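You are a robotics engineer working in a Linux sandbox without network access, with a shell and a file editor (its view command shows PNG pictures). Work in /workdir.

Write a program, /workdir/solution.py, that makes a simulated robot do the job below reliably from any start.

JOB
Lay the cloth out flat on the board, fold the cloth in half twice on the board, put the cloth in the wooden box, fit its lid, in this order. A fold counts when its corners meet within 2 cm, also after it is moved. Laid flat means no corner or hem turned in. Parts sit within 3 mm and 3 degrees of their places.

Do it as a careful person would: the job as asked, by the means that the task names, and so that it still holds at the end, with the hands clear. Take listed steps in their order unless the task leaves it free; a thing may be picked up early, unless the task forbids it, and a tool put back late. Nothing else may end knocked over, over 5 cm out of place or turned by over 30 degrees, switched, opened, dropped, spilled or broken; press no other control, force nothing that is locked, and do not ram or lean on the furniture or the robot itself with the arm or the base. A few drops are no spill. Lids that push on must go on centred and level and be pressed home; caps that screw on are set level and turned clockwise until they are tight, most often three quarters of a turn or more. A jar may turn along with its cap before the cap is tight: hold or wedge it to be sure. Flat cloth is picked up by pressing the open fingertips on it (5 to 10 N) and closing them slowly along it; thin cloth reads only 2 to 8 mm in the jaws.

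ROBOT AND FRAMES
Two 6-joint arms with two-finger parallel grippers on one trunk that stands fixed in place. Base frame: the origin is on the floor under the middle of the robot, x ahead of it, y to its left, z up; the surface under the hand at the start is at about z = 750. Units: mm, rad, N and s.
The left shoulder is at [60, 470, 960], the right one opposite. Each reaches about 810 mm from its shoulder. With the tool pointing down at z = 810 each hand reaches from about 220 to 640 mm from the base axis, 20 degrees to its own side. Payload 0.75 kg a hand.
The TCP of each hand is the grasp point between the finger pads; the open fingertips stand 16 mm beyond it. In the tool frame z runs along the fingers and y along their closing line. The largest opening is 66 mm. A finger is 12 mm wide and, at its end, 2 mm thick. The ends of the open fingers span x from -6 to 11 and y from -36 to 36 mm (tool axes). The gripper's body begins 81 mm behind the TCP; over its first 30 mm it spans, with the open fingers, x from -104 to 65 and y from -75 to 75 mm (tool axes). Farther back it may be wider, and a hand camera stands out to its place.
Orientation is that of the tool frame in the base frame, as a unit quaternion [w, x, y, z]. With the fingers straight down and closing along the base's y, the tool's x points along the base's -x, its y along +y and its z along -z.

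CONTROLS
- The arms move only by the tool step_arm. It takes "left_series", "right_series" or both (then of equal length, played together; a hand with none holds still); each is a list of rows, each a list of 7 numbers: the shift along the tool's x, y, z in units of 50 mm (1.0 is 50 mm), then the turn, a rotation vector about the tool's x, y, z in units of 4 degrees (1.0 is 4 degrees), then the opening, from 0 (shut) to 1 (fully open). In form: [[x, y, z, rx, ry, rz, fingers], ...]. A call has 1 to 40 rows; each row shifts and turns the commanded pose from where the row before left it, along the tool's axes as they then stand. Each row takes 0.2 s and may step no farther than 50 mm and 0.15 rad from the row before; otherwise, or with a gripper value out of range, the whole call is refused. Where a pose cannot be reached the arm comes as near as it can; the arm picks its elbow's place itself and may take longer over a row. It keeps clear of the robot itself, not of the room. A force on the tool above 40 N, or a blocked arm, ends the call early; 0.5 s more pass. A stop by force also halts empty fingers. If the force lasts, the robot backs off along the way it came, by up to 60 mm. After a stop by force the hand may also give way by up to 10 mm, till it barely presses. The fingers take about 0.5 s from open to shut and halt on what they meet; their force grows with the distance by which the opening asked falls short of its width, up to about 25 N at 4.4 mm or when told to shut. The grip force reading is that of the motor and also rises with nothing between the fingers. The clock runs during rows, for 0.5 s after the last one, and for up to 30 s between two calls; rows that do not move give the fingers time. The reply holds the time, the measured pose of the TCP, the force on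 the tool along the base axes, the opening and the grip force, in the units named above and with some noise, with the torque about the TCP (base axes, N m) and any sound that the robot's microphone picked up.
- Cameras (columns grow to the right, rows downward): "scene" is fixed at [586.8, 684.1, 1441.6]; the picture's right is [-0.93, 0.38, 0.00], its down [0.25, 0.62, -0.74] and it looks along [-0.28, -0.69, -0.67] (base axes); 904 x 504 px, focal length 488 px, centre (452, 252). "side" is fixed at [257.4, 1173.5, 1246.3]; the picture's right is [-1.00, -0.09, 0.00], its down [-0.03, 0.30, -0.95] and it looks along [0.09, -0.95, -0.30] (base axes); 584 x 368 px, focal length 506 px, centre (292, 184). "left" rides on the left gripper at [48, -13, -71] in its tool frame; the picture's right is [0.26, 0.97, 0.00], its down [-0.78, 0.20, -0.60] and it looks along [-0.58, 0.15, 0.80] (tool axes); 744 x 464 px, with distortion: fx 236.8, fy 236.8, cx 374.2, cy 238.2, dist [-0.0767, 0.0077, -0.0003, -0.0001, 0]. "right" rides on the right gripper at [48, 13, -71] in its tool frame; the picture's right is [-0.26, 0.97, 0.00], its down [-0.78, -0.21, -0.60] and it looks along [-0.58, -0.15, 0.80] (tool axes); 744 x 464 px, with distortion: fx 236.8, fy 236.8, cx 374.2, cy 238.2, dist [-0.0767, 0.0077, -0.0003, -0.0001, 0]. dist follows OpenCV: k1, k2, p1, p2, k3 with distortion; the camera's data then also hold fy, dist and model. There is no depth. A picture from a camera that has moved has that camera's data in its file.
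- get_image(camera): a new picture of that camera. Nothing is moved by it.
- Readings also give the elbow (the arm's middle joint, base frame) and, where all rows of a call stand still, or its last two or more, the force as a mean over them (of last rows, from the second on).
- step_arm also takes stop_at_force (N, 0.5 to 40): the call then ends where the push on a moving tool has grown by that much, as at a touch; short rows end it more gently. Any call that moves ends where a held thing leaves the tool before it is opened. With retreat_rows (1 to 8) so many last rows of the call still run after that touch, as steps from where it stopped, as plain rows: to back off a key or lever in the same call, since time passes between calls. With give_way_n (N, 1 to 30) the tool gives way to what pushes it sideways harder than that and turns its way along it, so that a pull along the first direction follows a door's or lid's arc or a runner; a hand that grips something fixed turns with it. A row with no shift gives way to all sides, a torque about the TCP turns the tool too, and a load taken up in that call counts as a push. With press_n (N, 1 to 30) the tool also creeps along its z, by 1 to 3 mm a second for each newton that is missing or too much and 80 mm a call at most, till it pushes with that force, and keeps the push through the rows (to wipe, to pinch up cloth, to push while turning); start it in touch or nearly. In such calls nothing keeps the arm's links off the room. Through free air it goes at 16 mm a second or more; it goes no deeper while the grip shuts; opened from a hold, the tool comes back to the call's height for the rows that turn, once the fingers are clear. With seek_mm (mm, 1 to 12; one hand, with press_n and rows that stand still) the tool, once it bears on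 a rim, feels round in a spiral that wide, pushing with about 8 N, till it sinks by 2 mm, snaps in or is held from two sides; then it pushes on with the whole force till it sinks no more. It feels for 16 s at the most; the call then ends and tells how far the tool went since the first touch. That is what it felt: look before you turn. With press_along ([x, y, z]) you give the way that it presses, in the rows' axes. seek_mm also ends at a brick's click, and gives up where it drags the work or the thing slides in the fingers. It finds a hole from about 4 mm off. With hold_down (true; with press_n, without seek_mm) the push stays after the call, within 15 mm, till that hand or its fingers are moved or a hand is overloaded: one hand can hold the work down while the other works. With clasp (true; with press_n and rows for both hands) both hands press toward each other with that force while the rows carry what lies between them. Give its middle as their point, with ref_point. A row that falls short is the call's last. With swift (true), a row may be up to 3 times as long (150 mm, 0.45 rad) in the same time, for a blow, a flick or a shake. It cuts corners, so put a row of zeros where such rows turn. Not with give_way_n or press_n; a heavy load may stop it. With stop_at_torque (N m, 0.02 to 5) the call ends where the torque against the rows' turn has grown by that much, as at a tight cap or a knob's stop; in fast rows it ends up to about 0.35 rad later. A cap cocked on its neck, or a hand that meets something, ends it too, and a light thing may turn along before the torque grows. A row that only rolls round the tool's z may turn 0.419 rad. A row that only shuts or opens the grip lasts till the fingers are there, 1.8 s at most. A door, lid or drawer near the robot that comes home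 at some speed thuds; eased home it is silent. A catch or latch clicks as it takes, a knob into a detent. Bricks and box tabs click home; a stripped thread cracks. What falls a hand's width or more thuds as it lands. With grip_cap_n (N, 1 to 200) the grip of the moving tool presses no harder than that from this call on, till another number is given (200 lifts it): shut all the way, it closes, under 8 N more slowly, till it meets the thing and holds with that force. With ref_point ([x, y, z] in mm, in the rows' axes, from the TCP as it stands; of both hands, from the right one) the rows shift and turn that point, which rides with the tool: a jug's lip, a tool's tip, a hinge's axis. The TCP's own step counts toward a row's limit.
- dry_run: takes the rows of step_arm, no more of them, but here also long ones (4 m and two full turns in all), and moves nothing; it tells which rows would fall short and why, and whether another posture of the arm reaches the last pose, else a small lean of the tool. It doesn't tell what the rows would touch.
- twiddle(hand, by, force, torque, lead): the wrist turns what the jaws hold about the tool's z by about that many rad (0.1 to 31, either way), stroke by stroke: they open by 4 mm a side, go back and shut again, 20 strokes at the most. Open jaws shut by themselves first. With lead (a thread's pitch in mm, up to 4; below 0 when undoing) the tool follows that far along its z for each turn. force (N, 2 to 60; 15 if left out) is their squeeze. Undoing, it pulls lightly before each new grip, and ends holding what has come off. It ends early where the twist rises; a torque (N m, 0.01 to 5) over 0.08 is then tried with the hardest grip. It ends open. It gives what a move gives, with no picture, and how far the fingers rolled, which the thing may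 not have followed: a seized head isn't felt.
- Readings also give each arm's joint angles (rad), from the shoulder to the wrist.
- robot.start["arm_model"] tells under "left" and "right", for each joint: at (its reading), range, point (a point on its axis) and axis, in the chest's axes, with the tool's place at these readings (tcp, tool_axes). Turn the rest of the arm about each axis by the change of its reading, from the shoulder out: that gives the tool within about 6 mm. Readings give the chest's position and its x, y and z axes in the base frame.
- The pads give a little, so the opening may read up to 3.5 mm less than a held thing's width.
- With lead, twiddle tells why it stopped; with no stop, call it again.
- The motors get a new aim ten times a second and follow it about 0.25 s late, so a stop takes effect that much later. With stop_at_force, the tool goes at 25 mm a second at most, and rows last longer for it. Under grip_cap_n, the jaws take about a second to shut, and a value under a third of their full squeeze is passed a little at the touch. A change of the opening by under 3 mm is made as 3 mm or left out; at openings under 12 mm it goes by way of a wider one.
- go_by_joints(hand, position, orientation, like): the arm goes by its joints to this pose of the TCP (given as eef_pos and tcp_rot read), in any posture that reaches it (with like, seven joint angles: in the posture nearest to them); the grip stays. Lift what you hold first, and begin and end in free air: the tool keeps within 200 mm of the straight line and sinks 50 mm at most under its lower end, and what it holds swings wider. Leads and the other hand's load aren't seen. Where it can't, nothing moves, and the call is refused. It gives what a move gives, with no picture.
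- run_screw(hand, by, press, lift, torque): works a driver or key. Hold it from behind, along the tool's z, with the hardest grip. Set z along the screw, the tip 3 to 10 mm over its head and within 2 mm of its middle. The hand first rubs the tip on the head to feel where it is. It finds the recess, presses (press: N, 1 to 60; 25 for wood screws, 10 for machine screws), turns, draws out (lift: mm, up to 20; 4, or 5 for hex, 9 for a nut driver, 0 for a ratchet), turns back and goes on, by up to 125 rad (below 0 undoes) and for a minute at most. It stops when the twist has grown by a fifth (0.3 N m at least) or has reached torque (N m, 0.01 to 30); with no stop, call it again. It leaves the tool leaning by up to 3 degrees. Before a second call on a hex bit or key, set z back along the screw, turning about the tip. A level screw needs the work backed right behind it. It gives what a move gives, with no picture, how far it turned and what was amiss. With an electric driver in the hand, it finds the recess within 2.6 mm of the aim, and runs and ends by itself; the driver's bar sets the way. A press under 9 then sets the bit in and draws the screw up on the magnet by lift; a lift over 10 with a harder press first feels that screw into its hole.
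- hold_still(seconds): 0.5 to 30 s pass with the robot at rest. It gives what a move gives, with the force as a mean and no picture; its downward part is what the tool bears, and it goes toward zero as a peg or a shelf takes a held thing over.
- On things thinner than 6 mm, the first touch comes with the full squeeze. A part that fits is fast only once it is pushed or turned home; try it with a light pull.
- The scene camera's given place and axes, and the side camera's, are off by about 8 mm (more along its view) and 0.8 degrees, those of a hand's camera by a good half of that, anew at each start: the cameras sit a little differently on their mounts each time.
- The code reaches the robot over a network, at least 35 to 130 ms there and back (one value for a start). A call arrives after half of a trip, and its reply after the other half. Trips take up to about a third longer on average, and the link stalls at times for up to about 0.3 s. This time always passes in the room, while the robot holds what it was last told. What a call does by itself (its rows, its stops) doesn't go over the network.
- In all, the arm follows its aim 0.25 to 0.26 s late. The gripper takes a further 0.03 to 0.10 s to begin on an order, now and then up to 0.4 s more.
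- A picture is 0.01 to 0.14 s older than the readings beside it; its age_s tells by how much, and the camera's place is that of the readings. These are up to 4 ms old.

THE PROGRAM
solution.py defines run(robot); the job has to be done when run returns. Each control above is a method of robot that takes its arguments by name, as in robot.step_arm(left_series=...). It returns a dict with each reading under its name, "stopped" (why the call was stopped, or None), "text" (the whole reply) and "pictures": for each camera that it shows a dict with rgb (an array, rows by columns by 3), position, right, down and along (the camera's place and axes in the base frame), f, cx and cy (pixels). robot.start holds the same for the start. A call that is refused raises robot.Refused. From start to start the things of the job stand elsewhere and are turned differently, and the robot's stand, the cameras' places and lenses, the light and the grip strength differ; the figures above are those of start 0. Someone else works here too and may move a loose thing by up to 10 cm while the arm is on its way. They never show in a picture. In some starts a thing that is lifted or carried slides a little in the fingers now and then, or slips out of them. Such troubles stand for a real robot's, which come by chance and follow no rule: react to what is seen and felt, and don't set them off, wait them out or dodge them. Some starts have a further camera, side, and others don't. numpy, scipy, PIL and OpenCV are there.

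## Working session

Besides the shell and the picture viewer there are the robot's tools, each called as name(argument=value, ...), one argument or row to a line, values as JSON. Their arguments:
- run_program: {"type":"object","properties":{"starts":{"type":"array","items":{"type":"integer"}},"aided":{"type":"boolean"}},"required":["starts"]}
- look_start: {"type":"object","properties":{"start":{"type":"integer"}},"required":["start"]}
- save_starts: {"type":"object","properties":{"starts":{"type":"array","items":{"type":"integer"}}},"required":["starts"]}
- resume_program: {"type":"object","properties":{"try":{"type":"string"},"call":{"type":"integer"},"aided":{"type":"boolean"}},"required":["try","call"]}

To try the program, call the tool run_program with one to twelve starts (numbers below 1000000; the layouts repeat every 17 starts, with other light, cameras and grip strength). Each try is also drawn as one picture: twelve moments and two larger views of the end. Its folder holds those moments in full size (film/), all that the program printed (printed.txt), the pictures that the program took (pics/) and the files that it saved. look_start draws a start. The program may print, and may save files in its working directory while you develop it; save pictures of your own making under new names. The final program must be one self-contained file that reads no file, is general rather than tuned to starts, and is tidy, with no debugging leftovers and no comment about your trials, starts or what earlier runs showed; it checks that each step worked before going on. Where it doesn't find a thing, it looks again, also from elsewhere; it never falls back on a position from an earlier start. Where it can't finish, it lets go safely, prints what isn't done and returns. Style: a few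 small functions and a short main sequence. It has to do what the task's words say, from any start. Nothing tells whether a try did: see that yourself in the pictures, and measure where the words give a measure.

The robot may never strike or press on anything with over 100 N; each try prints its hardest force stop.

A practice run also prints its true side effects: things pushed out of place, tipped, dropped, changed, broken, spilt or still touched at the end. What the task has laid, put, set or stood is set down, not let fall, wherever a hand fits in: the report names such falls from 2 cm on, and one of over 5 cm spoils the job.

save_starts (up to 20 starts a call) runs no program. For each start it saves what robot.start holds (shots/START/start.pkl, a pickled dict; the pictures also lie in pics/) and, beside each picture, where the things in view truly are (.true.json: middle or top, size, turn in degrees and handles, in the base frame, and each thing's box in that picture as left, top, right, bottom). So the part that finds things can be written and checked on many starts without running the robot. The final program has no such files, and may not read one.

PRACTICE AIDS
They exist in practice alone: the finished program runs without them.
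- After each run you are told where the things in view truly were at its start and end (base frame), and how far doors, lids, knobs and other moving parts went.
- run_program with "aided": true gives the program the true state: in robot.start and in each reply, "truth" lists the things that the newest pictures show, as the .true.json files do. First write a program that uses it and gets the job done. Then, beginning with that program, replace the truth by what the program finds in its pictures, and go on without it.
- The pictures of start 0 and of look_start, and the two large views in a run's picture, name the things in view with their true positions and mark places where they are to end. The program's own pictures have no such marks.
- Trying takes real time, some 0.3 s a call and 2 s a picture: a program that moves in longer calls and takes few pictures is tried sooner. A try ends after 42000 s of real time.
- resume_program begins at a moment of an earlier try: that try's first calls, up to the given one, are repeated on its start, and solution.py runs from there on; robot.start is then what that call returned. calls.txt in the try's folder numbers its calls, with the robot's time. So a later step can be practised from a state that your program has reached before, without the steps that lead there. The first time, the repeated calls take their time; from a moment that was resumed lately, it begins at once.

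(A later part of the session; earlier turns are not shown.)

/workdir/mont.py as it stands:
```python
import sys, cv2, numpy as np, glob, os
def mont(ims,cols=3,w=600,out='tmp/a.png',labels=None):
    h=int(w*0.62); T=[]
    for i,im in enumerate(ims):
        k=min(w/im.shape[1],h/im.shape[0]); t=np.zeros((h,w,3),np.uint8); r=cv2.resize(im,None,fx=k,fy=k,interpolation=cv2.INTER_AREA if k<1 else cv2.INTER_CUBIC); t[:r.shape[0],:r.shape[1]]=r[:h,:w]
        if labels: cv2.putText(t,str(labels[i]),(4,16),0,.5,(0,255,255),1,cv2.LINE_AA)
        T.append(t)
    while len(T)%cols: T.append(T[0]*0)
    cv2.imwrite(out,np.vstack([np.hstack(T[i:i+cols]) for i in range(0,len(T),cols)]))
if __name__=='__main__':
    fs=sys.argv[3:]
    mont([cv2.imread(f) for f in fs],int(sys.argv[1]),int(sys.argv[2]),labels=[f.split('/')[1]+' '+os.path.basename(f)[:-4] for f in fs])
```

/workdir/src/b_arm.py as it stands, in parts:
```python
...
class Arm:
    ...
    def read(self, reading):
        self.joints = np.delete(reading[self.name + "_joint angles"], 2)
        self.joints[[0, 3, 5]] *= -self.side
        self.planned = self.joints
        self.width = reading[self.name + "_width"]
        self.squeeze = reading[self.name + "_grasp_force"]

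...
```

```bash
cd /workdir && cat src/g_fold.py src/h_box.py src/i_main.py dev/e20.py dev/spy.py mk.py
```

```text
# ---------------------------------------------------------------- folding

def take_edge(rig, cloth, out, bite, insets, lean, opening, force):
    """Pinch both ends of the far (out 1) or the near (out -1) edge, a finger of each hand beside the cloth."""
    way, across, _ = turn(UP * cloth.frame(rig.board.yaw)[1]).T
    holds = {}
    for arm, inset in zip(rig.arms, insets):
        side = across * arm.side
        tip = cloth.corner(way * out, side) - way * out * bite - side * inset
        holds[arm] = arm.level_step(tip, bearing(-side), opening, least=lean)
    if not all(holds.values()):
        raise Trouble("the edge of the cloth is out of reach")
    pressed = pinch(rig, holds, force)
    rig.robot.both(('pinched', [pressed[arm].tip - holds[arm].tip for arm in holds]))
    return holds, {arm: (pressed[arm].tip - hold.tip) * (X + Y) for arm, hold in holds.items()}, way, across


def lower_corner(rig, arm, way):
    """The near corner of the cloth's lower half, as the camera of the hand that carries the upper half sees it."""
    side = np.cross(UP, way) * arm.side
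    part = Cloth([rig.look(arm)], arm.goal.tip - way * 118, rig.board, 100)
    if part.share < .01:
        raise Trouble("the lower half of the cloth is not in view")
    SAY('lower', part.corner(-way, side))
    return Corner(part.corner(-way, side), bearing(way - side))


def first_fold(rig, cloth):
    """Hang the cloth by its near edge, lay its lower half down and bring the edge back over that."""
    holds, drift, way, across = take_edge(rig, cloth, -1, 14, (14, 14), 9, .66, 8)
    span = length(rig.left.goal.tip - rig.right.goal.tip)
    middle = {arm: Step(work_place(rig) + across * arm.side * span / 2, hold.rot) for arm, hold in holds.items()}
    rig.carry(shifted(holds, UP * 120), shifted(middle, UP * 324 - way * 160))
    rig.carry(*(shifted(middle, way * ahead + UP * up) for ahead, up in (
        (-145, 284), (-60, 250), (20, 200), (90, 140), (150, 75), (110, 85), (60, 92), (-15, 68))), speed=130)
    lower = {arm: lower_corner(rig, arm, way) for arm in holds}
    ends = {arm: Step(lower[arm].place - across * arm.side * 14 + drift[arm], hold.rot) for arm, hold in holds.items()}
    rig.carry(*(shifted(ends, way * short + UP * up) for short, up in ((46, 40), (29, 20), (26, 10))), speed=60)
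    rig.robot.both('laid')
    rig.grip(holds, 1.0)
    rig.robot.both('open')
    stroke(rig, lower, 5)


def slide_strip(rig, cloth, goal):
    """Press on both ends of the folded cloth and slide it to goal, with the fold on the left."""
    middle, yaw, sizes = cloth.frame(rig.board.yaw)
    yaw += QUARTER * (sizes[0] > sizes[1])

    goal = goal + (goal - middle) * min(18 / length(goal - middle), 1)

    def ends(centre, yaw, up):
        return {arm: Step(centre + turn(UP * yaw) @ [0, arm.side * 112, up], pointing(yaw + facing, lean * DEG))
                for arm, facing, lean in zip(rig.arms, (-QUARTER, 0), (5, 20))}

    rig.move({arm: [arm.step_to(*step[:2], 1.0)] for arm, step in ends(middle, yaw, 110).items()})
    rig.carry(ends(middle, yaw, 16), speed=130)
    rig.press(ends(middle, yaw, 0), 6, [1.0] * 10)
    rig.carry(*(ends(mix(middle, goal, min(share * 2.5, 1)), mix(yaw, QUARTER, share), 2)
                for share in (.2, .4, .6, .8, 1)), speed=60, press_n=6)


def crease(rig, cloth):
    """Press the first fold flat, so that its two layers keep together."""
    way, across, _ = turn(UP * cloth.frame(rig.board.yaw)[1]).T
    near, far = (cloth.corner(way * out, across) - across * 6 for out in (-1, 1))
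    rig.park([rig.right])
    rig.move({rig.left: [rig.left.step_to(mix(near, far, share) + UP * up, pointing(bearing(-across), 15 * DEG), 1.0)
                         for share in (.135, .237, .446, .554, .763, .865) for up in (45, 15, -9, -9, 45)]}, 150)


def second_fold(rig, cloth):
    """Carry the far end of the strip over to its near end, and smooth the corners down."""
    holds, drift, way, across = take_edge(rig, cloth, 1, 18, (20, 14), 30, .72, 12)
    rig.carry(*(shifted(holds, UP * up - way * back) for back, up in ((30, 35), (72, 75), (127, 90), (185, 65))),
              speed=120)
    end = lower_corner(rig, rig.right, way).place + across * 14 + drift[rig.right] * (Y - X)
    ends = shifted(holds, end - holds[rig.right].tip)
    rig.carry(shifted(ends, way * 46 + UP * 28), speed=120)
    rig.robot.both('laid')
    rig.grip(holds, 1.0)
    rig.carry(shifted(ends, way * 46 + UP * 70))
    rig.robot.both('open')
    rig.grip(holds, .1)
    rig.carry(*(shifted(ends, way * short + UP * up) for short, up in (
        (75, 70), (75, 13), (30, 11), (-12, 8), (-12, 35), (10, 35), (10, 14))), speed=60)
    rig.robot.both('stroked')
    rig.press(holds, 6, [.1] * 8)


# ---------------------------------------------------------------- box and lid

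def spot_wood(view, board):
    """The rough places of the box and of the lid, which is the one with a dark knob."""
    def free(points):
        return np.all([off_centre(square, points) > size / 2 for square, size in zip(squares, (BOARD, BOX))], 0)

    def knob(square):
        red = view.colours(view.pixels(ground(square.centre + UP * 20, 0, 40, 2)))[..., 0]
        return ndimage.black_tophat(ndimage.uniform_filter(red, 5), 25)[10:-10, 10:-10].max() / np.median(red)

    squares = [board]
    for _ in range(2):
        squares.append(find_square(view, place_on(board, 40, -380, LID_HEIGHT - BOARD_HEIGHT), 380, BOX, free)[1])
    box, lid = sorted(squares[1:], key=knob)
    return Square(box.centre + UP * (BOX_HEIGHT - LID_HEIGHT), box.yaw), lid


def fit_slab(views, rough, height, spread, least):
    """The top of the box or the lid, fitted to at least so many points of its outline in these views."""
    def square(x):
        return Square(rough.centre + x[:3] * (spread, spread, 2), wrap(rough.yaw, QUARTER) + x[3] * 5 * DEG)

    x, agreeing = fit_outlines(lambda x: [(view, *slab_outline(square(x), BOX, height, view.place)) for view in views],
                               4, (45, 25, 10, 4))
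    SAY('fit', x.round(1), agreeing, square(x).centre, round(square(x).yaw / DEG, 1))
    if agreeing < least:
        raise Trouble("the box or its lid is not where it was seen")
    return square(x)


def measure(rig, rough, height):
    """Look down at the box or the lid with the hand turned three ways. Gives its top."""
    arm, views = rig.right, []
    for yaw in (60, 0, -60):
        rig.move({arm: [rig.rise(arm), arm.step_to(rough.centre, pointing(yaw * DEG), 1.0, 230), Step()]})
        views.append(rig.look(arm))
    return fit_slab(views, rough, height, 25, 70)


def find_box_and_lid(rig):
    """Spot both with the scene camera, or else with the hand's, and measure them from nearby."""
    rig.park(rig.arms)
    for left in (None, -380, -480, -280):
        if left:
            rig.move({rig.right: [rig.right.step_to(place_on(rig.board, 40, left), pointing(QUARTER), 1.0, 380)]})
        box, lid = spot_wood(rig.look(rig.right) if left else rig.scene(), rig.board)
        try:
            return measure(rig, box, BOX_HEIGHT), measure(rig, lid, LID_PLATE)
        except Trouble as trouble:
            print(trouble)
    raise Trouble("the box and its lid are not in view")


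def stow(rig, cloth, box):
    """Hang the folded cloth by its four corners and lay it into the box. Gives the box."""
    arm, yaw = rig.right, cloth.frame(rig.board.yaw)[1] + QUARTER / 2
    holds = {arm: arm.level_step(cloth.outer_corners(rig.board.yaw)[2] + heading(yaw) * 25, yaw, 1.0)}
    pinch(rig, holds, 6)
    rig.robot.both('pinched')
    rig.carry(shifted(holds, heading(yaw) * 20 + UP * 100), shifted(holds, heading(yaw) * 100 + UP * 250), speed=100)

    def above_floor(across, up):
        tip = place_on(box, across, across, up - BOX_DEPTH)
        return {arm: Step(tip, turn(UP * wrap(box.yaw + QUARTER / 2 - yaw)) @ holds[arm].rot)}

    rig.carry(above_floor(70, 255), speed=150)
    box = fit_slab([rig.look(arm), rig.scene()], box, BOX_HEIGHT, 25, 15)
    rig.carry(*(above_floor(*point) for point in ((40, 190), (-10, 115), (-60, 40), (-62, 16))), speed=80)
    rig.robot.both('in')
    rig.grip(holds, .4)
    rig.carry(above_floor(-62, 80))
    return box


def put_lid_on(rig, box, lid):
    """Take the lid by its knob, see how it sits in the hand, and press it into the box. Gives its rise."""
    arm, outward = rig.right, bearing(lid.centre - rig.right.shoulder)
    hold = arm.level_step(lid.centre, outward + wrap(lid.yaw + QUARTER / 2 - outward, QUARTER), 1.0, 40)
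    if not hold:
        raise Trouble("the lid is out of reach")
    rig.move({arm: [arm.step_to(hold.tip + UP * up, hold.rot, 1.0) for up in (130, 60)]})
    if length(fit_slab([rig.look(arm)], lid, LID_PLATE, 25, 8).centre - lid.centre) > 7:
        raise Trouble("the lid has moved")
    rig.carry({arm: Step(hold.tip + UP * 9, hold.rot)}, speed=100)
    rig.press({arm: hold}, 3, [1.0] * 6 + [.8, .6, .5, .42, .34, 0.0, 0.0], grip_cap_n=200)
    rig.robot.both('gripped')
    if abs(arm.width - KNOB) > 4:
        raise Trouble("the fingers missed the knob")
    gripped = arm.goal.tip
    rig.carry({arm: Step(hold.tip + UP * 90, hold.rot)}, speed=100)
    tip, rot = arm.pose()
    held = fit_slab([rig.look(arm)], Square(lid.centre + tip - gripped, lid.yaw), LID_PLATE, 3, 0)
    swing = turn(UP * wrap(box.yaw - held.yaw, QUARTER))
    home = {arm: Step(box.centre + UP * LID_PLATE + swing @ (tip - held.centre), swing @ rot)}
    rig.carry(shifted(home, UP * 55), speed=120)
    rig.carry(shifted(home, UP * 14), speed=60)
    rig.press(home, 15, [0.0] * 12)
    SAY('pressed', arm.goal.tip[2] - gripped[2])
    if arm.goal.tip[2] - gripped[2] > BOX_HEIGHT - LID_PLATE + 4:
        rig.press(home, 15, [0.0] * 5, seek_mm=6)
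    rig.robot.both(('sought', arm.goal.tip - home[arm].tip, arm.goal.tip[2] - gripped[2]))
    rise = arm.goal.tip[2] - gripped[2]
    rig.grip(home, 1.0)
    return rise


# ---------------------------------------------------------------- the job

def check_fold(rig, place, sizes):
    """Look at the folded cloth and make sure that it has these sizes."""
    cloth = find_cloth(rig, place)
    SAY('check', cloth.frame(rig.board.yaw)[0][:2].round(), cloth.frame(rig.board.yaw)[2].round(), round(cloth.share, 2))
    if max(sizes) < CLOTH: rig.robot.inspect(cloth)
    if abs(cloth.frame(rig.board.yaw)[2] - sizes).max() > 25:
        raise Trouble("the fold is not true")
    return cloth


def fold_twice(rig, cloth):
    """Fold the flat cloth to a strip, turn that to point away from the robot and fold it again."""
    first_fold(rig, cloth)
    cloth = check_fold(rig, work_place(rig), (CLOTH / 2, CLOTH))
    place = work_place(rig, 38, 115) - X * 28
    for _ in range(3):
        slide_strip(rig, cloth, place)
        cloth = check_fold(rig, place, (CLOTH, CLOTH / 2))
        if length(cloth.frame(0)[0] - place) < 12:
            break
    crease(rig, cloth)
    second_fold(rig, check_fold(rig, place, (CLOTH, CLOTH / 2)))
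    return check_fold(rig, place - X * 65, (CLOTH / 2, CLOTH / 2))


def pack_cloth(rig):
    for _ in range(2):
        with recovering(rig):
            cloth = fold_twice(rig, spread(rig))
            if _ == 0 and rig.robot.t < 600: continue
            return stow(rig, cloth, find_box_and_lid(rig)[0])
    raise Trouble("the cloth could not be folded and put away")


def close_box(rig):
    for _ in range(2):
        with recovering(rig):
            box, lid = find_box_and_lid(rig)
            rise = put_lid_on(rig, box, lid)
            return measure(rig, Square(box.centre + UP * LID_PLATE, box.yaw), BOX_HEIGHT + LID_PLATE)
    raise Trouble("the lid is not on")


def main(rig):
    calibrate(rig)
    pack_cloth(rig)
    close_box(rig)
    rig.park(rig.arms)
P={}
def run(robot):
    spy=Spy(robot); rig=attach(spy,Rig(spy))
    try: main(rig)
    except Exception: import traceback; spy.say(traceback.format_exc()[-700:])
    print(' '*3000)
import pickle, time, sys
np.set_printoptions(precision=1, suppress=True, linewidth=220)
class Spy:
    """dev wrapper: logs each call"""
    def __init__(s,robot):
        s.r=robot; s.Refused=robot.Refused; s.start=dict(robot.start); s.T={}; s.n=CALL0; s.t0=time.time(); s.rig=None; s.log=open('log.txt','w'); s.pk=open('views.pkl','wb'); s.t=0; s.marks={}
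        s.start['pictures']=dict(s.start.get('pictures',{})); s.note(s.start)
        for h in ('left','right'):
            if h not in s.start['pictures']: s.start['pictures'][h]=s.get_image(camera=h)['pictures'][h]
    def note(s,r):
        for t in r.get('truth',[]): s.T[t['name']]=t
    def where(s):
        f=sys._getframe(2); o=[]
        while f and f.f_code.co_name!='run':
            if f.f_code.co_name not in('move','picture','<listcomp>','<dictcomp>','call','main','pack_cloth','fold_twice','close_box'): o.append(f.f_code.co_name)
            f=f.f_back
        return '/'.join(o[::-1])
    def cloth(s):
        t=s.T.get('cloth'); return f"{np.array(t['own_corners']).astype(int).tolist()} open={t['lies_open']} top={t['top_z']}" if t else ''
    def corners(s): return np.array(s.T['cloth']['own_corners'])
    def state(s):
        g=s.rig; return dict(err={a.name:a.error.tolist() for a in (g.left,g.right)},mount={a.name:[m.tolist() for m in a.mount] for a in (g.left,g.right)},scene=g.scene_error.tolist(),board=g.board and [g.board.centre.tolist(),float(g.board.yaw)],arms=[a.name for a in g.arms])
    def get_image(s,camera):
        r=s.r.get_image(camera=camera); s.n+=1; s.note(r); w=s.where(); print(s.n,'pic',camera,w,file=s.log,flush=True)
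        if s.rig and s.rig.board:
            p=dict(r['pictures'][camera]); p['rgb']=cv2.imencode('.jpg',p['rgb'],[1,97,cv2.IMWRITE_JPEG_SAMPLING_FACTOR,cv2.IMWRITE_JPEG_SAMPLING_FACTOR_444])[1]
            pickle.dump(dict(n=s.n,cam=camera,where=w,pic=p,q={a.name:a.joints for a in (s.rig.left,s.rig.right)},w={a.name:a.width for a in (s.rig.left,s.rig.right)},T=dict(s.T),state=s.state()),s.pk); s.pk.flush()
        return r
    def __getattr__(s,name):
        def call(**k):
            r=getattr(s.r,name)(**k); s.n+=1; s.note(r); s.t=r.get('time_s',s.t); o=f"{s.n} {name if name!='step_arm' else ''} {s.where()} t={s.t} {r.get('stopped') or ''}"
            for a in (s.rig.left,s.rig.right):
                if (a.name+'_series' in k or k.get('hand')==a.name) and name!='dry_run':
                    a.read(r); o+=f"\n     {a.name[0]} {a.pose()[0]} e={a.pose()[0]-a.goal.tip} F={r[a.name+'_force']} w={a.width} g={a.squeeze} lean={np.arcsin(-a.pose()[1][2,0])/DEG:.0f}"
            x=[l for l in r.get('text','').split('\n') if l.strip() and not l.startswith(('left_','right_','time_s','chest','truth','stopped','left joints','right joints','stops so'))]
            if x: o+='\n     TEXT '+' | '.join(x)[:300]
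            d=s.gap()
            if d<45: o+=f'\n     NEAR {d:.0f}'
            c=s.cloth()
            if c!=s.marks.get('c'): o+='\n     cloth '+c; s.marks['c']=c
            for x in r:
                if 'sound' in x or 'heard' in x: o+=f'\n     {x} {r[x]}'
            print(o,file=s.log,flush=True); return r
        return call
    def gap(s):
        P=[]
        for a in (s.rig.left,s.rig.right):
            t,R=a.pose(); w=t-R[:,2]*HAND; e=a.shoulder+turn(UP*a.joints[0])@turn(Y*a.joints[1])@UPPER_ARM
            P.append(np.vstack([t+Arm.BODY@R.T,np.linspace(t,w,6),np.linspace(w,e,8)]))
        return length(P[0][:,None]-P[1]).min()
    def both(s,tag):
        A=[a for a in s.rig.arms if a.pose()[0][1]<500]
        for a in A: s.rig.look(a)
        s.rig.scene(); s.say(tag,[(a.width,a.pose()[0].round()) for a in A])
    def inspect(s,cloth):
        rig=s.rig; mid,yaw,size=cloth.frame(rig.board.yaw); C=cloth.outer_corners(rig.board.yaw)
        def over(arm,p,face,H=230):
            rot=pointing(face,-4*DEG); return arm.step_to(p+UP*H-rot@arm.mount[0],rot,1.0)
        def shots(P):
            rig.park([a for a in rig.arms if a not in P]); rig.move({a:[p,Step()] for a,p in P.items()}); [rig.look(a) for a in P]
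        with suppress(Trouble):
            if size.min()>250:
                for l,r in ((0,3),(1,2)): shots({rig.left:over(rig.left,C[l],yaw-QUARTER),rig.right:over(rig.right,C[r],yaw+QUARTER)})
            elif size[1]>250: shots({rig.left:over(rig.left,C[1],yaw-QUARTER),rig.right:over(rig.right,C[2],yaw+QUARTER)})
            elif size[0]>250:
                for k in (2,3): shots({rig.right:over(rig.right,C[k],yaw+QUARTER)})
            else:
                shots({rig.right:over(rig.right,C[2],yaw+QUARTER/2)}); shots({rig.right:over(rig.right,mid,yaw+QUARTER,280)})
                shots({rig.right:rig.right.step_to(C[2]-heading(yaw+1.1)*45+UP*25,pointing(yaw+1.1,35*DEG),1.0)})
    def say(s,*a):
        print(f'#{s.n} t={s.t} real={time.time()-s.t0:.0f}',*a,s.cloth(),flush=True); print('##',*a,file=s.log,flush=True)
def attach(spy,rig):
    spy.rig=rig; globals()["SAY"]=spy.say
    if STATE and spy.start['time_s']>0:
        for a in (rig.left,rig.right):
            a.error=np.array(STATE['err'][a.name]); a.mount=tuple(np.array(m) for m in STATE['mount'][a.name]); a.goal=Step(*a.pose()); a.opening=0.0 if a.squeeze>2 else min(1.,a.width/66)
        rig.scene_error=np.array(STATE['scene']); rig.board=Square(np.array(STATE['board'][0]),STATE['board'][1]); rig.arms=[a for a in rig.arms if a.name in STATE['arms']]
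    return rig
#!/usr/bin/env python3
"""mk.py exp.py [try call]: src/*.py + spy + exp -> solution.py (state of the calibration taken from that try)"""
import sys,glob,pickle,py_compile,os
os.chdir('/workdir')
def views(d):
    f=open(f'/workdir/runs/{d}/views.pkl','rb')
    while True:
        try: yield pickle.load(f)
        except EOFError: return
if __name__=='__main__':
    st=next(views(sys.argv[2]))['state'] if len(sys.argv)>2 else None
    open('solution.py','w').write(''.join(open(f).read() for f in sorted(glob.glob('src/*.py')))+f'\nSTATE={st!r}\nCALL0={sys.argv[3] if st else 0}\n'+open('dev/spy.py').read()+''.join(open(f).read() for f in sys.argv[1].split('+')))
    py_compile.compile('solution.py',doraise=True); os.system('date')
```

```bash
cd /workdir && for s in 1 2 3 15 8 16; do echo "== $s"; grep -n -E "pinched|lower|laid|open\b|check|stroked|TROUBLE|not true|reach|pressed|sought" runs/054_start$s/printed.txt | grep -v "flat?" | grep -v "span" | cut -c1-330 | sed -e 's/array//g' -e 's/real=[0-9]* //' | head -40; done
```

```text
== 1
9:#91 t=187.1 ('pinched', [([ 1. , -1.8, -0.9]), ([3.6, 2.5, 2.7])]) [(2.2, ([284.,  22., 746.])), (2.4, ([ 274., -261.,  747.]))] [[558, 33, 758], [555, -278, 745], [273, -273, 745], [280, 29, 745]] open=0.95 top=761.0
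10:#96 t=201.1 lower [311.4  40.5 746.3] [[311, 37, 745], [312, -273, 746], [400, -273, 812], [399, 28, 811]] open=0.56 top=827.0
11:#97 t=201.1 lower [ 313.4 -270.5  746.3] [[311, 37, 745], [312, -273, 746], [400, -273, 812], [399, 28, 811]] open=0.56 top=827.0
12:#101 t=203.9 laid [(2.2, ([338.,  25., 758.])), (2.4, ([ 344., -253.,  757.]))] [[310, 37, 745], [311, -273, 746], [341, -265, 755], [335, 32, 756]] open=0.5 top=771.0
13:#105 t=205.4 open [(65.9, ([338.,  26., 757.])), (65.9, ([ 343., -254.,  755.]))] [[307, 39, 745], [311, -273, 745], [331, -270, 747], [325, 34, 747]] open=0.5 top=762.0
14:#111 t=218.8 check [ 364. -144.] [158. 322.] 0.5 [[293, 18, 745], [275, -296, 745], [288, -296, 749], [315, 3, 747]] open=0.51 top=762.0
15:#122 t=243.1 check [412. -14.] [325. 160.] 0.5 [[250, -91, 745], [564, -99, 745], [563, -86, 749], [259, -74, 746]] open=0.5 top=761.0
16:#133 t=261.8 check [393. -36.] [324. 161.] 0.5 [[239, -124, 745], [548, -110, 745], [547, -97, 749], [247, -107, 746]] open=0.51 top=761.0
17:#139 t=286.3 check [392. -38.] [328. 161.] 0.51 [[239, -124, 745], [551, -111, 745], [550, -98, 749], [247, -107, 746]] open=0.51 top=761.0
18:#146 t=298.2 ('pinched', [([ 7.7, -5.7,  5.4]), ([7.9, 5. , 3.3])]) [(2.2, ([544.,  16., 749.])), (1.6, ([548., -86., 746.]))] [[266, -123, 745], [577, -98, 745], [549, -98, 757], [275, -107, 746]] open=0.48 top=777.0
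19:#150 t=303.9 lower [ 266.2 -120.3  746.3] [[267, -123, 745], [470, 4, 745], [354, -112, 820], [275, -107, 747]] open=0.31 top=831.0
20:#154 t=305.5 laid [(2.2, ([297.,  21., 774.])), (1.4, ([304., -99., 776.]))] [[267, -123, 745], [426, -3, 754], [303, -110, 784], [275, -107, 746]] open=0.25 top=795.0
21:#159 t=308.1 open [(65.9, ([300.,  21., 818.])), (65.9, ([305., -99., 818.]))] [[267, -123, 745], [425, -3, 755], [241, -105, 747], [275, -107, 746]] open=0.27 top=778.0
22:#164 t=318.2 stroked [(6.1, ([264.,  20., 761.])), (6.4, ([ 270., -100.,  761.]))] [[267, -124, 745], [424, 1, 756], [233, -86, 745], [278, -108, 746]] open=0.29 top=775.0
23:#170 t=325.9 check [330. -34.] [177. 177.] 0.27 [[267, -123, 745], [424, 1, 756], [234, -86, 745], [282, -107, 746]] open=0.28 top=775.0
78:#518 t=1153.4 TROUBLE [65.9, 65.9] [[313, -284, 748], [304, 22, 745], [530, 32, 753], [489, -264, 760]] open=0.76 top=775.0
90: [[313, -284, 748], [304, 22, 745], [530, 32, 753], [489, -264, 760]] open=0.76 top=775.0
== 2
6:#64 t=124.6 TROUBLE [0.4, 2.7] [[198, 100, 1032], [201, 142, 810], [192, -166, 788], [223, -128, 1079]] open=0.13 top=1079.0
16:#139 t=287.8 ('pinched', [([ 1.2, -1.2,  0.6]), ([3.6, 5.1, 2.7])]) [(2.3, ([282., 141., 741.])), (2.3, ([ 277., -129.,  740.]))] [[281, -147, 766], [284, 154, 740], [564, 150, 743], [552, -161, 745]] open=0.93 top=766.0
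17:#144 t=301.6 lower [315.1 141.8 740. ] [[403, -156, 834], [411, 146, 806], [320, 137, 746], [334, -172, 752]] open=0.55 top=834.0
18:#145 t=301.6 lower [ 322.9 -164.6  740. ] [[403, -156, 834], [411, 146, 806], [320, 137, 746], [334, -172, 752]] open=0.55 top=834.0
19:#149 t=304.6 laid [(2.3, ([341., 127., 751.])), (2.3, ([ 353., -147.,  751.]))] [[354, -165, 778], [344, 140, 751], [318, 137, 746], [333, -172, 751]] open=0.5 top=778.0
20:#153 t=306.1 open [(66.1, ([341., 126., 750.])), (66.1, ([ 352., -146.,  751.]))] [[334, -166, 762], [331, 138, 743], [318, 136, 745], [334, -173, 751]] open=0.51 top=762.0
21:#159 t=319.4 check [396. -11.] [159. 321.] 0.51 [[331, -170, 757], [311, 140, 742], [314, 137, 741], [332, -174, 749]] open=0.51 top=757.0
22:#170 t=341.0 check [396.  11.] [321. 160.] 0.49 [[552, -65, 756], [241, -68, 742], [242, -66, 741], [555, -66, 750]] open=0.51 top=756.0
23:#176 t=365.4 check [397.   9.] [322. 159.] 0.5 [[554, -71, 755], [242, -67, 743], [244, -65, 742], [556, -71, 749]] open=0.52 top=755.0
24:#183 t=376.2 ('pinched', [([ 6.9, -5.3,  4.6]), ([6.2, 5.5, 2.9])]) [(3.0, ([549.,  54., 741.])), (5.7, ([544., -47., 740.]))] [[550, -66, 748], [266, -63, 743], [268, -61, 742], [549, -62, 742]] open=0.46 top=766.0
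25:#187 t=381.8 lower [261.3 -67.2 740. ] [[356, -68, 812], [266, -63, 743], [268, -61, 742], [355, -64, 806]] open=0.26 top=828.0
26:#191 t=383.4 laid [(3.0, ([304.,  72., 768.])), (4.9, ([301., -47., 770.]))] [[306, -64, 773], [266, -63, 743], [268, -61, 742], [305, -60, 768]] open=0.23 top=789.0
27:#196 t=385.8 open [(66.1, ([305.,  72., 813.])), (66.1, ([301., -48., 813.]))] [[253, -58, 756], [266, -65, 741], [268, -61, 740], [277, -57, 764]] open=0.24 top=769.0
28:#201 t=396.5 stroked [(6.1, ([272.,  71., 757.])), (5.7, ([267., -45., 757.]))] [[252, -58, 753], [266, -65, 742], [268, -61, 740], [261, -58, 749]] open=0.26 top=761.0
29:#207 t=404.1 check [331.  13.] [164. 162.] 0.26 [[249, -57, 748], [266, -64, 742], [268, -61, 740], [261, -58, 753]] open=0.26 top=760.0
80:#555 t=1205.8 TROUBLE [65.4, 66.1] [[282, -175, 744], [502, -153, 742], [514, 133, 744], [295, 118, 755]] open=0.85 top=758.0
92: [[282, -175, 744], [502, -153, 742], [514, 133, 744], [295, 118, 755]] open=0.85 top=758.0
== 3
33:#327 t=732.2 TROUBLE [0.0, 3.4] [[393, -261, 851], [433, -250, 1079], [376, -158, 847], [449, -218, 751]] open=0.13 top=1098.0
35:#332 t=743.1 TROUBLE [65.9, 65.9] [[398, -235, 760], [444, -115, 782], [411, -101, 751], [410, -276, 751]] open=0.27 top=803.0
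54:#482 t=1088.9 ('pinched', [([ 1.5, -2.2,  0.1]), ([2.7, 2.1, 0.3])]) [(3.6, ([282.,  34., 753.])), (6.3, ([ 274., -249.,  754.]))] [[551, -261, 751], [533, 48, 766], [277, 43, 762], [272, -245, 771]] open=0.91 top=773.0
55:#487 t=1102.4 lower [348.1  47.6 754.1] [[325, -261, 760], [347, 50, 759], [408, 33, 829], [406, -253, 840]] open=0.51 top=840.0
56:#488 t=1102.4 lower [ 328.3 -264.6  754.1] [[325, -261, 760], [347, 50, 759], [408, 33, 829], [405, -253, 840]] open=0.51 top=840.0
57:#492 t=1105.1 laid [(3.4, ([377.,  32., 765.])), (1.7, ([ 358., -250.,  765.]))] [[327, -262, 759], [346, 50, 759], [373, 40, 774], [355, -246, 783]] open=0.5 top=783.0
58:#496 t=1106.5 open [(65.9, ([376.,  31., 765.])), (65.7, ([ 356., -249.,  765.]))] [[326, -261, 759], [346, 50, 759], [356, 34, 772], [331, -258, 769]] open=0.5 top=782.0
59:#502 t=1119.4 check [395. -84.] [156. 321.] 0.48 [[325, -244, 756], [310, 70, 758], [306, 54, 766], [330, -243, 762]] open=0.5 top=774.0
60:#513 t=1141.3 check [404.  -6.] [321. 161.] 0.48 [[556, -88, 756], [242, -76, 757], [258, -82, 766], [556, -81, 761]] open=0.48 top=773.0
61:#524 t=1159.8 check [394. -37.] [323. 157.] 0.48 [[550, -105, 757], [239, -116, 756], [256, -120, 767], [550, -98, 762]] open=0.49 top=772.0
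62:#530 t=1184.0 check [396. -38.] [325. 156.] 0.48 [[551, -108, 757], [239, -115, 756], [256, -119, 767], [551, -101, 761]] open=0.49 top=772.0
63:#537 t=1195.3 ('pinched', [([ 4.4, -3.2,  4.3]), ([6.7, 4.4, 2.3])]) [(11.0, ([540.,  15., 756.])), (3.0, ([548., -88., 755.]))] [[546, -95, 762], [268, -123, 757], [284, -127, 766], [547, -103, 780]] open=0.44 top=786.0
64:#541 t=1200.7 lower [ 268.8 -103.8  754.1] [[350, -108, 829], [268, -123, 757], [284, -126, 766], [351, -114, 847]] open=0.25 top=851.0
65:#545 t=1202.1 laid [(11.0, ([302.,  35., 788.])), (2.9, ([304., -81., 784.]))] [[302, -89, 791], [267, -122, 757], [281, -126, 766], [304, -95, 809]] open=0.26 top=814.0
66:#550 t=1204.5 open [(65.9, ([306.,  37., 827.])), (65.7, ([309., -84., 826.]))] [[253, -90, 766], [268, -122, 757], [280, -128, 765], [237, -87, 759]] open=0.28 top=785.0
67:#555 t=1212.7 stroked [(6.3, ([267.,  37., 769.])), (7.4, ([272., -86., 768.]))] [[248, -87, 756], [268, -122, 757], [280, -128, 765], [236, -86, 759]] open=0.28 top=773.0
68:#561 t=1220.0 check [327. -36.] [173. 187.] 0.28 [[247, -86, 755], [270, -121, 756], [282, -126, 766], [238, -84, 758]] open=0.28 top=771.0
69:#573 t=1236.3 TROUBLE [65.9, 65.7] [[247, -86, 755], [270, -121, 756], [282, -126, 766], [238, -84, 758]] open=0.28 top=771.0
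70:the fold is not true
81: [[247, -86, 755], [270, -121, 756], [282, -126, 766], [238, -84, 758]] open=0.28 top=771.0
== 15
3:#51 t=104.2 TROUBLE [2.4, 65.8] [[394, -64, 752], [449, 88, 733], [221, 207, 741], [448, 66, 739]] open=0.42 top=777.0
16:#126 t=264.5 TROUBLE [65.8, 65.8] [[541, -272, 755], [237, -262, 747], [240, 51, 745], [557, 40, 739]] open=1.0 top=755.0
17:the edge of the cloth is out of reach
33:#218 t=470.6 ('pinched', [([ 1.8, -3.9, -2.4]), ([3.1, 4.5, 0.4])]) [(1.9, ([283.,  35., 740.])), (11.7, ([ 264., -246.,  741.]))] [[548, -263, 755], [261, -251, 757], [281, 52, 758], [557, 43, 739]] open=0.94 top=760.0
34:#223 t=484.7 lower [309.3  51.5 741.1] [[287, -255, 739], [381, -261, 824], [401, 43, 825], [314, 52, 754]] open=0.56 top=825.0
35:#224 t=484.7 lower [ 284.1 -261.9  741.1] [[287, -255, 739], [381, -261, 824], [401, 43, 825], [314, 52, 754]] open=0.56 top=825.0
36:#228 t=487.7 laid [(1.9, ([338.,  32., 753.])), (11.7, ([ 316., -246.,  752.]))] [[288, -255, 739], [312, -251, 767], [335, 48, 770], [312, 52, 754]] open=0.51 top=770.0
37:#232 t=489.2 open [(65.8, ([338.,  32., 753.])), (66.0, ([ 315., -245.,  751.]))] [[288, -256, 739], [291, -251, 742], [312, 57, 751], [310, 54, 751]] open=0.51 top=752.0
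38:#238 t=502.4 check [ 373. -108.] [159. 318.] 0.5 [[288, -256, 739], [291, -251, 742], [310, 57, 748], [308, 56, 748]] open=0.51 top=752.0
39:#249 t=526.2 check [406. -10.] [319. 159.] 0.5 [[562, -85, 739], [559, -81, 742], [248, -69, 756], [251, -69, 754]] open=0.51 top=756.0
40:#260 t=544.7 check [393. -32.] [321. 159.] 0.5 [[550, -95, 739], [547, -92, 742], [243, -104, 756], [246, -104, 753]] open=0.51 top=756.0
41:#266 t=569.1 check [393. -31.] [320. 158.] 0.5 [[553, -95, 739], [549, -92, 742], [242, -103, 756], [246, -103, 754]] open=0.51 top=756.0
42:#273 t=581.0 ('pinched', [([ 7.6, -4.6,  4.4]), ([6.5, 5.8, 4.5])]) [(5.4, ([541.,  22., 743.])), (4.1, ([541., -79., 743.]))] [[548, -85, 739], [547, -84, 744], [264, -103, 752], [269, -105, 752]] open=0.47 top=761.0
43:#277 t=586.5 lower [ 260.2 -114.7  741.1] [[355, -104, 804], [355, -102, 809], [263, -103, 752], [269, -105, 752]] open=0.29 top=825.0
44:#281 t=588.0 laid [(5.1, ([296.,  30., 770.])), (3.9, ([299., -93., 770.]))] [[304, -98, 767], [304, -96, 772], [263, -104, 752], [269, -106, 752]] open=0.26 top=788.0
45:#286 t=590.5 open [(65.8, ([297.,  28., 813.])), (66.0, ([299., -93., 813.]))] [[274, -96, 764], [256, -94, 758], [263, -105, 748], [267, -107, 749]] open=0.27 top=764.0
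46:#288 t=598.9 TROUBLE [6.1, 6.5] [[267, -97, 762], [257, -94, 758], [263, -105, 747], [266, -108, 747]] open=0.27 top=762.0
58: [[270, -93, 763], [260, -91, 759], [263, -105, 750], [267, -107, 750]] open=0.26 top=763.0
== 8
4:#73 t=162.1 TROUBLE [2.2, 65.8] [[440, 25, 737], [377, 101, 737], [482, 1, 751], [341, -111, 775]] open=0.23 top=786.0
32:#273 t=597.6 ('pinched', [([ 1.7, -5.1,  3.3]), ([2.5, 5.2, 1.3])]) [(2.4, ([269., 127., 735.])), (7.2, ([ 286., -139.,  733.]))] [[538, 178, 741], [272, 132, 756], [287, -157, 737], [559, -137, 737]] open=0.91 top=759.0
33:#278 t=611.7 lower [309.5 151.8 732.6] [[314, 150, 745], [393, 136, 822], [407, -155, 803], [343, -152, 761]] open=0.49 top=828.0
34:#279 t=611.7 lower [ 325.4 -160.2  732.6] [[314, 150, 745], [393, 136, 822], [407, -155, 803], [343, -152, 761]] open=0.49 top=828.0
35:#283 t=614.4 laid [(2.4, ([339., 133., 743.])), (2.4, ([ 354., -138.,  745.]))] [[312, 145, 747], [342, 136, 765], [358, -156, 749], [343, -148, 759]] open=0.46 top=774.0
36:#287 t=616.1 open [(65.8, ([338., 133., 742.])), (66.0, ([ 354., -137.,  745.]))] [[312, 147, 745], [316, 139, 759], [352, -159, 752], [338, -154, 757]] open=0.47 top=759.0
37:#293 t=629.2 check [390.  -3.] [152. 317.] 0.46 [[310, 149, 739], [306, 139, 758], [342, -163, 743], [330, -162, 744]] open=0.48 top=758.0
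38:#304 t=650.1 check [398.  -6.] [324. 148.] 0.46 [[240, -74, 739], [250, -79, 758], [552, -63, 743], [549, -75, 744]] open=0.48 top=758.0
39:#310 t=674.3 check [394.   5.] [309. 157.] 0.45 [[240, -65, 740], [251, -68, 758], [552, -39, 743], [552, -51, 744]] open=0.47 top=761.0
40:#332 t=730.8 TROUBLE [2.4, 65.8] [[356, -124, 739], [369, -123, 756], [597, 36, 736], [605, 25, 740]] open=0.4 top=773.0
87:#660 t=1459.1 TROUBLE [66.0, 65.8] [[539, -178, 751], [540, 133, 742], [250, 127, 747], [283, -154, 748]] open=0.84 top=770.0
99: [[539, -178, 751], [540, 133, 742], [250, 127, 747], [283, -154, 748]] open=0.84 top=770.0
== 16
3:#52 t=110.5 TROUBLE [2.8, 66.0] [[345, -67, 759], [357, -50, 746], [448, 137, 742], [416, 93, 755]] open=0.27 top=786.0
51:#361 t=824.4 TROUBLE [2.1, 0.6] [[371, -127, 742], [542, -114, 957], [526, 176, 969], [397, 159, 742]] open=0.57 top=969.0
53:#367 t=832.0 TROUBLE [66.0, 65.7] [[426, -222, 736], [482, -211, 749], [567, 78, 745], [449, 62, 742]] open=0.35 top=775.0
106:#727 t=1682.0 TROUBLE [65.9, 66.0] [[277, 143, 742], [305, -151, 742], [533, -131, 747], [499, 148, 767]] open=0.81 top=767.0
118: [[277, 143, 742], [305, -151, 742], [533, -131, 747], [499, 148, 767]] open=0.81 top=767.0
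```

```bash
cd /workdir && cat tmp/v1.py tmp/v5.py tmp/v4.py dev/off.py pf; python3 -c "import mujoco" ; which gcc cc g++ clang; nproc; free -g | head -2
```

```text
exec(open('/workdir/dev/off.py').read())
ims=[];L=[]
for s in sys.argv[2:]:
    for P in surveys(f'{sys.argv[1]}_start{s}'):
        C=cloth_of(P); ims.append(show(C,P[0],200,1.25)); L.append(f"{s} #{P[1]['n']} {C.share:.2f} {'' if C.whole else 'part'}")
tiles(ims,7,L,.88)
"""v5.py dir:n ...: zoomed crops round the cloth of both survey pictures ending at call n"""
exec(open('/workdir/dev/off.py').read())
ims=[];L=[]
for a in sys.argv[1:]:
    d,ns=a.split(':')
    for P in surveys(d):
        if str(P[1]['n']) in ns.split(','):
            for v in P: ims.append(top(v,170,.7)); L.append(f"{d[9:]} {v['cam']} {v['n']}")
tiles(ims,4,L)
"""v4.py dir from to cams: whole pictures"""
exec(open('/workdir/dev/off.py').read())
V=[v for d in sys.argv[1].split(',') for v in mk.views(d) if int(sys.argv[2])<=v['n']<=int(sys.argv[3]) and v['cam'] in sys.argv[4]]
def im(v):
    if v['cam']!='scene': return pic_of(v)['rgb']
    return cv2.resize(cv2.getRectSubPix(pic_of(v)['rgb'],(298,186),tuple(view_of(v).pixels(place_on(board_of(v),0,-220,20)))),(744,464),interpolation=cv2.INTER_CUBIC)
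tiles([bgr(im(v)) for v in V],4,[f"{v['cam']} {v['n']}" for v in V],.66)
"""offline helpers: load src + rebuild views"""
import sys,glob,pickle; sys.path.insert(0,'/workdir')
import mk
from mont import mont
exec(''.join(open(f).read() for f in sorted(glob.glob('/workdir/src/*.py'))))
np.set_printoptions(precision=1,suppress=True,linewidth=200)
def arm_of(v,name):
    a=Arm.__new__(Arm); a.name=name; a.side=1 if name=='left' else -1; a.shoulder=np.array([60.,470*a.side,960]); s=v['state']
    a.error=np.array(s['err'][name]); a.mount=tuple(np.array(m) for m in s['mount'][name]); a.joints=v['q'][name]; a.width=v['w'][name]; return a
def pic_of(v):
    p=dict(v['pic']); p['rgb']=cv2.imdecode(p['rgb'],1); return developed(p)
def view_of(v):
    p=pic_of(v)
    if v['cam']=='scene':
        e=np.array(v['state']['scene']); return View(p,p['position']+e[:3],turn(e[3:])@camera_axes(p))
    return arm_of(v,v['cam']).view(p)
def board_of(v): b=v['state']['board']; return Square(np.array(b[0]),b[1])
def corners_of(v):
    T=v['T']; return np.array(T['cloth']['own_corners'])+board_of(v).centre-np.array(T['board']['top'])
def bgr(c): return np.ascontiguousarray(np.clip(c,0,255).astype(np.uint8)[...,::-1])
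def tiles(ims,cols,labels=None,k=1,out='/workdir/tmp/a.png'):
    ims=[cv2.resize(i,None,fx=k,fy=k,interpolation=cv2.INTER_AREA if k<1 else cv2.INTER_LINEAR) for i in ims]
    if labels:
        for i,l in zip(ims,labels): cv2.putText(i,str(l),(3,14),0,.45,(0,255,255),1,cv2.LINE_AA)
    while len(ims)%cols: ims.append(ims[0]*0)
    cv2.imwrite(out,np.vstack([np.hstack(ims[i:i+cols]) for i in range(0,len(ims),cols)]))
def top(v,half=190,pitch=.8,cen=None,mark=True):
    V=view_of(v); c=corners_of(v); B=board_of(v)
    if cen is None: cen=np.array(v['T']['cloth']['centre'])+B.centre-v['T']['board']['top']; cen[2]=B.centre[2]+2
    im=bgr(V.colours(V.pixels(ground(cen,0,half,pitch))))
    for i,p in enumerate(c):
        q=((p-cen)[:2]+half)/pitch
        if mark: cv2.circle(im,(int(q[1]),int(q[0])),2,(255,0,0),-1); cv2.putText(im,str(i),(int(q[1])+3,int(q[0])-3),0,.4,(0,200,0),1)
    return im
def show(C,v,half=220,p=1.2):
    B=board_of(v); cen=C.cells.mean(0); im=top(v,half,p,cen); f=lambda x:tuple(int(k) for k in (((x-cen)[:2]+half)/p)[::-1])
    for x in C.points[C.mask&~ndimage.binary_erosion(C.mask)]: cv2.circle(im,f(x),0,(0,255,0),-1)
    for c in C.tips()[:7]: cv2.line(im,f(c.place),f(c.place+heading(c.inward)*25),(0,0,255),1); cv2.putText(im,f'{c.chance:.2f}'[1:],f(c.place+heading(c.inward)*25),0,.45,(0,0,0),2)
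    return im
def surveys(d):
    V=[v for v in mk.views(d) if v['where'].endswith('survey/look')]
    return list(zip(V[0::2],V[1::2]))
def cloth_of(P): return Cloth([view_of(v) for v in P],np.array(P[0]['T']['cloth']['centre']),board_of(P[0]))
#!/usr/bin/env python3
"""pf RUN: one line per start: course of the spreading"""
import sys,re,glob
for d in sorted(glob.glob(f'runs/{sys.argv[1]}_*'),key=lambda d:int(d.split('start')[1])):
    o=[]
    for l in open(d+'/printed.txt'):
        if 'flat?' in l: o.append('| '+re.search(r'open=(\S+)',l).group(1).lstrip('0'))
        elif ' span ' in l:
            m=re.search(r'span (\d+) (\d+) \[(.*?)\] (\S+) (\d)',l); o.append(m[4]+'<>23456789'[int(m[5])]+m[2].lstrip('0'))
        elif not l.startswith(('#',' ','<run','the cloth does not come')) and l.strip(): o.append('!'+('miss' if 'catch' in l else 'lost' if 'lost' in l else l.strip()[:40]))
    print(d.split('start')[1],*o)
2
               total        used        free      shared  buff/cache   available
Mem:               3           0           3           0           0           3which: no gcc in (/usr/local/sbin:/usr/local/bin:/usr/sbin:/usr/bin:/sbin:/bin)
which: no cc in (/usr/local/sbin:/usr/local/bin:/usr/sbin:/usr/bin:/sbin:/bin)
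which: no g++ in (/usr/local/sbin:/usr/local/bin:/usr/sbin:/usr/bin:/sbin:/bin)
which: no clang in (/usr/local/sbin:/usr/local/bin:/usr/sbin:/usr/bin:/sbin:/bin)
```

```bash
cd /workdir && for d in runs/050_start* ; do echo -n "$d: "; grep -E "flat\?|span" $d/printed.txt | sed -E 's/^#([0-9]+).*flat\?.*open=([0-9.]+).*/\1:\2/; s/^#.*span.*\] (..) .*/\1/' | sed 's/:0\./:./' | tr '\n' ' '; echo; done; python3 - <<'E'
import json,glob
print(open(sorted(glob.glob('/workdir/shots/17/pics/*scene*.true.json'))[0]).read()[:1500])
E
```

```text
runs/050_start0: 21:.23 37:.24 51:.45 Ao 68:.73 Ao 86:.97 Sm 95:.98 
runs/050_start1: 21:.26 34:.5 Ao 58:.5 82:.37 As 99:.28 115:.25 128:.29 151:.3 Ao 168:.36 Ao 191:.45 Ao 207:.92 Sm 216:.96 co 232:.94 249:.94 Sm 258:.97 co 272:.96 Sm 281:.97 co 298:.95 Sm 307:.97 co 
runs/050_start10: 21:.25 35:.48 Ao 58:.46 Ao 76:.44 As 92:.63 As 108:.87 co 122:.92 Sm 131:.96 co 145:.88 co 159:.89 co 173:.81 co 187:.8 co 201:.96 Sm 210:.97 
runs/050_start12: 21:.22 37:.19 50:.36 Ao 68:.41 Ao 95:.52 Ao 111:.89 Sm 120:.94 co 134:.96 Sm 143:.98 co 157:.98 Sm 166:.98 co 180:.96 Sm 189:.99 co 203:.97 Sm 212:.99 co 226:.95 Sm 235:.95 co 249:.96 Sm 258:.98 co 272:.98 Sm 281:.99 co 295:.96 Sm 304:.99 co 319:.98 Sm 331:.98 co 345:.97 Sm 354:.99 co 
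runs/050_start14: 21:.26 35:.3 Ao 53:.34 Ao 71:.34 Ao 88:.34 Ao 106:.4 120:.49 Ao 140:.68 As 155:.71 
runs/050_start15: 21:.25 37:.21 50:.32 Ao 74:.48 Ao 90:.93 Sm 99:.94 co 113:.97 Sm 122:.97 co 136:.95 Sm 145:.96 co 159:.86 co 173:.83 co 187:.87 co 203:.83 co 217:.94 Sm 226:.96 co 243:.89 co 257:.94 Sm 266:.93 co 280:.85 co 294:.96 Sm 303:.97 co 
runs/050_start16: 21:.28 35:.28 Ao 60:.43 Ao 77:.88 co 92:.78 co 106:.97 Sm 115:.97 co 129:.94 Sm 138:.97 co 152:.97 170:.97 Sm 182:.97 co 197:.95 Sm 206:.97 co 225:.81 co 239:.96 Sm 248:.98 co 264:.79 As 279:.84 co 295:.92 Sm 304:.95 co 318:.97 Sm 330:1.0 co 
runs/050_start2: 21:.22 34:.3 Ao 59:.36 Ao 79:.36 Ao 102:.44 Ao 119:.49 Ao 143:.44 Ao 162:.46 177:.4 Ao 198:.46 Ao 214:.84 co 228:.94 Sm 237:.95 co 251:.93 Sm 260:.96 co 275:.87 co 289:.97 Sm 298:.98 
runs/050_start3: 21:.25 34:.42 Ao 58:.55 As 76:.8 co 92:.97 Sm 101:1.0 
runs/050_start5: 21:.24 41:.23 66:.22 79:.39 Ao 96:.65 As 112:.9 Sm 121:.96 co 136:.97 Sm 145:.97 co 159:.94 Sm 168:.95 co 182:.95 Sm 191:.97 co 205:.94 Sm 214:.98 co 235:.96 Sm 244:.98 co 258:.95 Sm 267:.97 co 281:.97 Sm 290:.99 co 304:.97 Sm 313:.99 co 327:.95 Sm 336:.98 co 356:.93 Sm 365:.95 co 
runs/050_start6: 21:.23 34:.39 Ao 58:.43 Ao 74:.92 Sm 83:.93 co 97:.89 Sm 106:.92 co 120:.84 co 135:.83 co 150:.84 co 164:.87 co 178:.84 co 192:.85 co 206:.85 co 220:.86 co 234:.86 co 248:.88 co 262:.85 co 
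runs/050_start8: 21:.23 37:.27 52:.26 65:.41 88:.4 Ao 106:.63 121:.33 As 139:.27 As 165:.28 178:.34 Ao 196:.82 co 210:.93 219:.93 228:.93 237:.93 246:.93 
{"time_s": 0.0, "things": [{"name": "cloth", "centre": [456.0, 279.0, 752.0], "corners": [[419.0, 360.0, 733.0], [372.0, 281.0, 739.0], [490.0, 192.0, 744.0], [586.0, 238.0, 738.0]], "top_z": 808.0, "own_corners": [[426.0, 346.0, 733.0], [372.0, 281.0, 739.0], [552.0, 269.0, 733.0], [464.0, 349.0, 734.0]], "lies_open": 0.23, "box": [357, 344, 448, 410]}, {"name": "board", "top": [398.0, -69.0, 738.0], "size": [410.0, 410.0], "yaw": -91.0}, {"name": "cloth box", "top": [301.0, -417.0, 738.0], "size": [200.0, 200.0], "yaw": -91.0}, {"name": "wooden lid", "centre": [562.0, -417.0, 754.0], "size": [216.0, 216.0, 44.0], "yaw": -73.0, "tilt": 0, "foot_top_z": [732.0, 776.0], "box": [320, 125, 412, 197]}, {"name": "wooden box", "centre": [301.0, -417.0, 754.0], "size": [216.0, 216.0, 45.0], "yaw": -91.0, "tilt": 0, "foot_top_z": [732.0, 777.0], "box": [416, 118, 495, 186]}]}
```

```bash
cd /workdir && python3 tmp/v5.py 050_start12:111,120,157,354 050_start6:74,83 && echo ok
```

```text
ok
```

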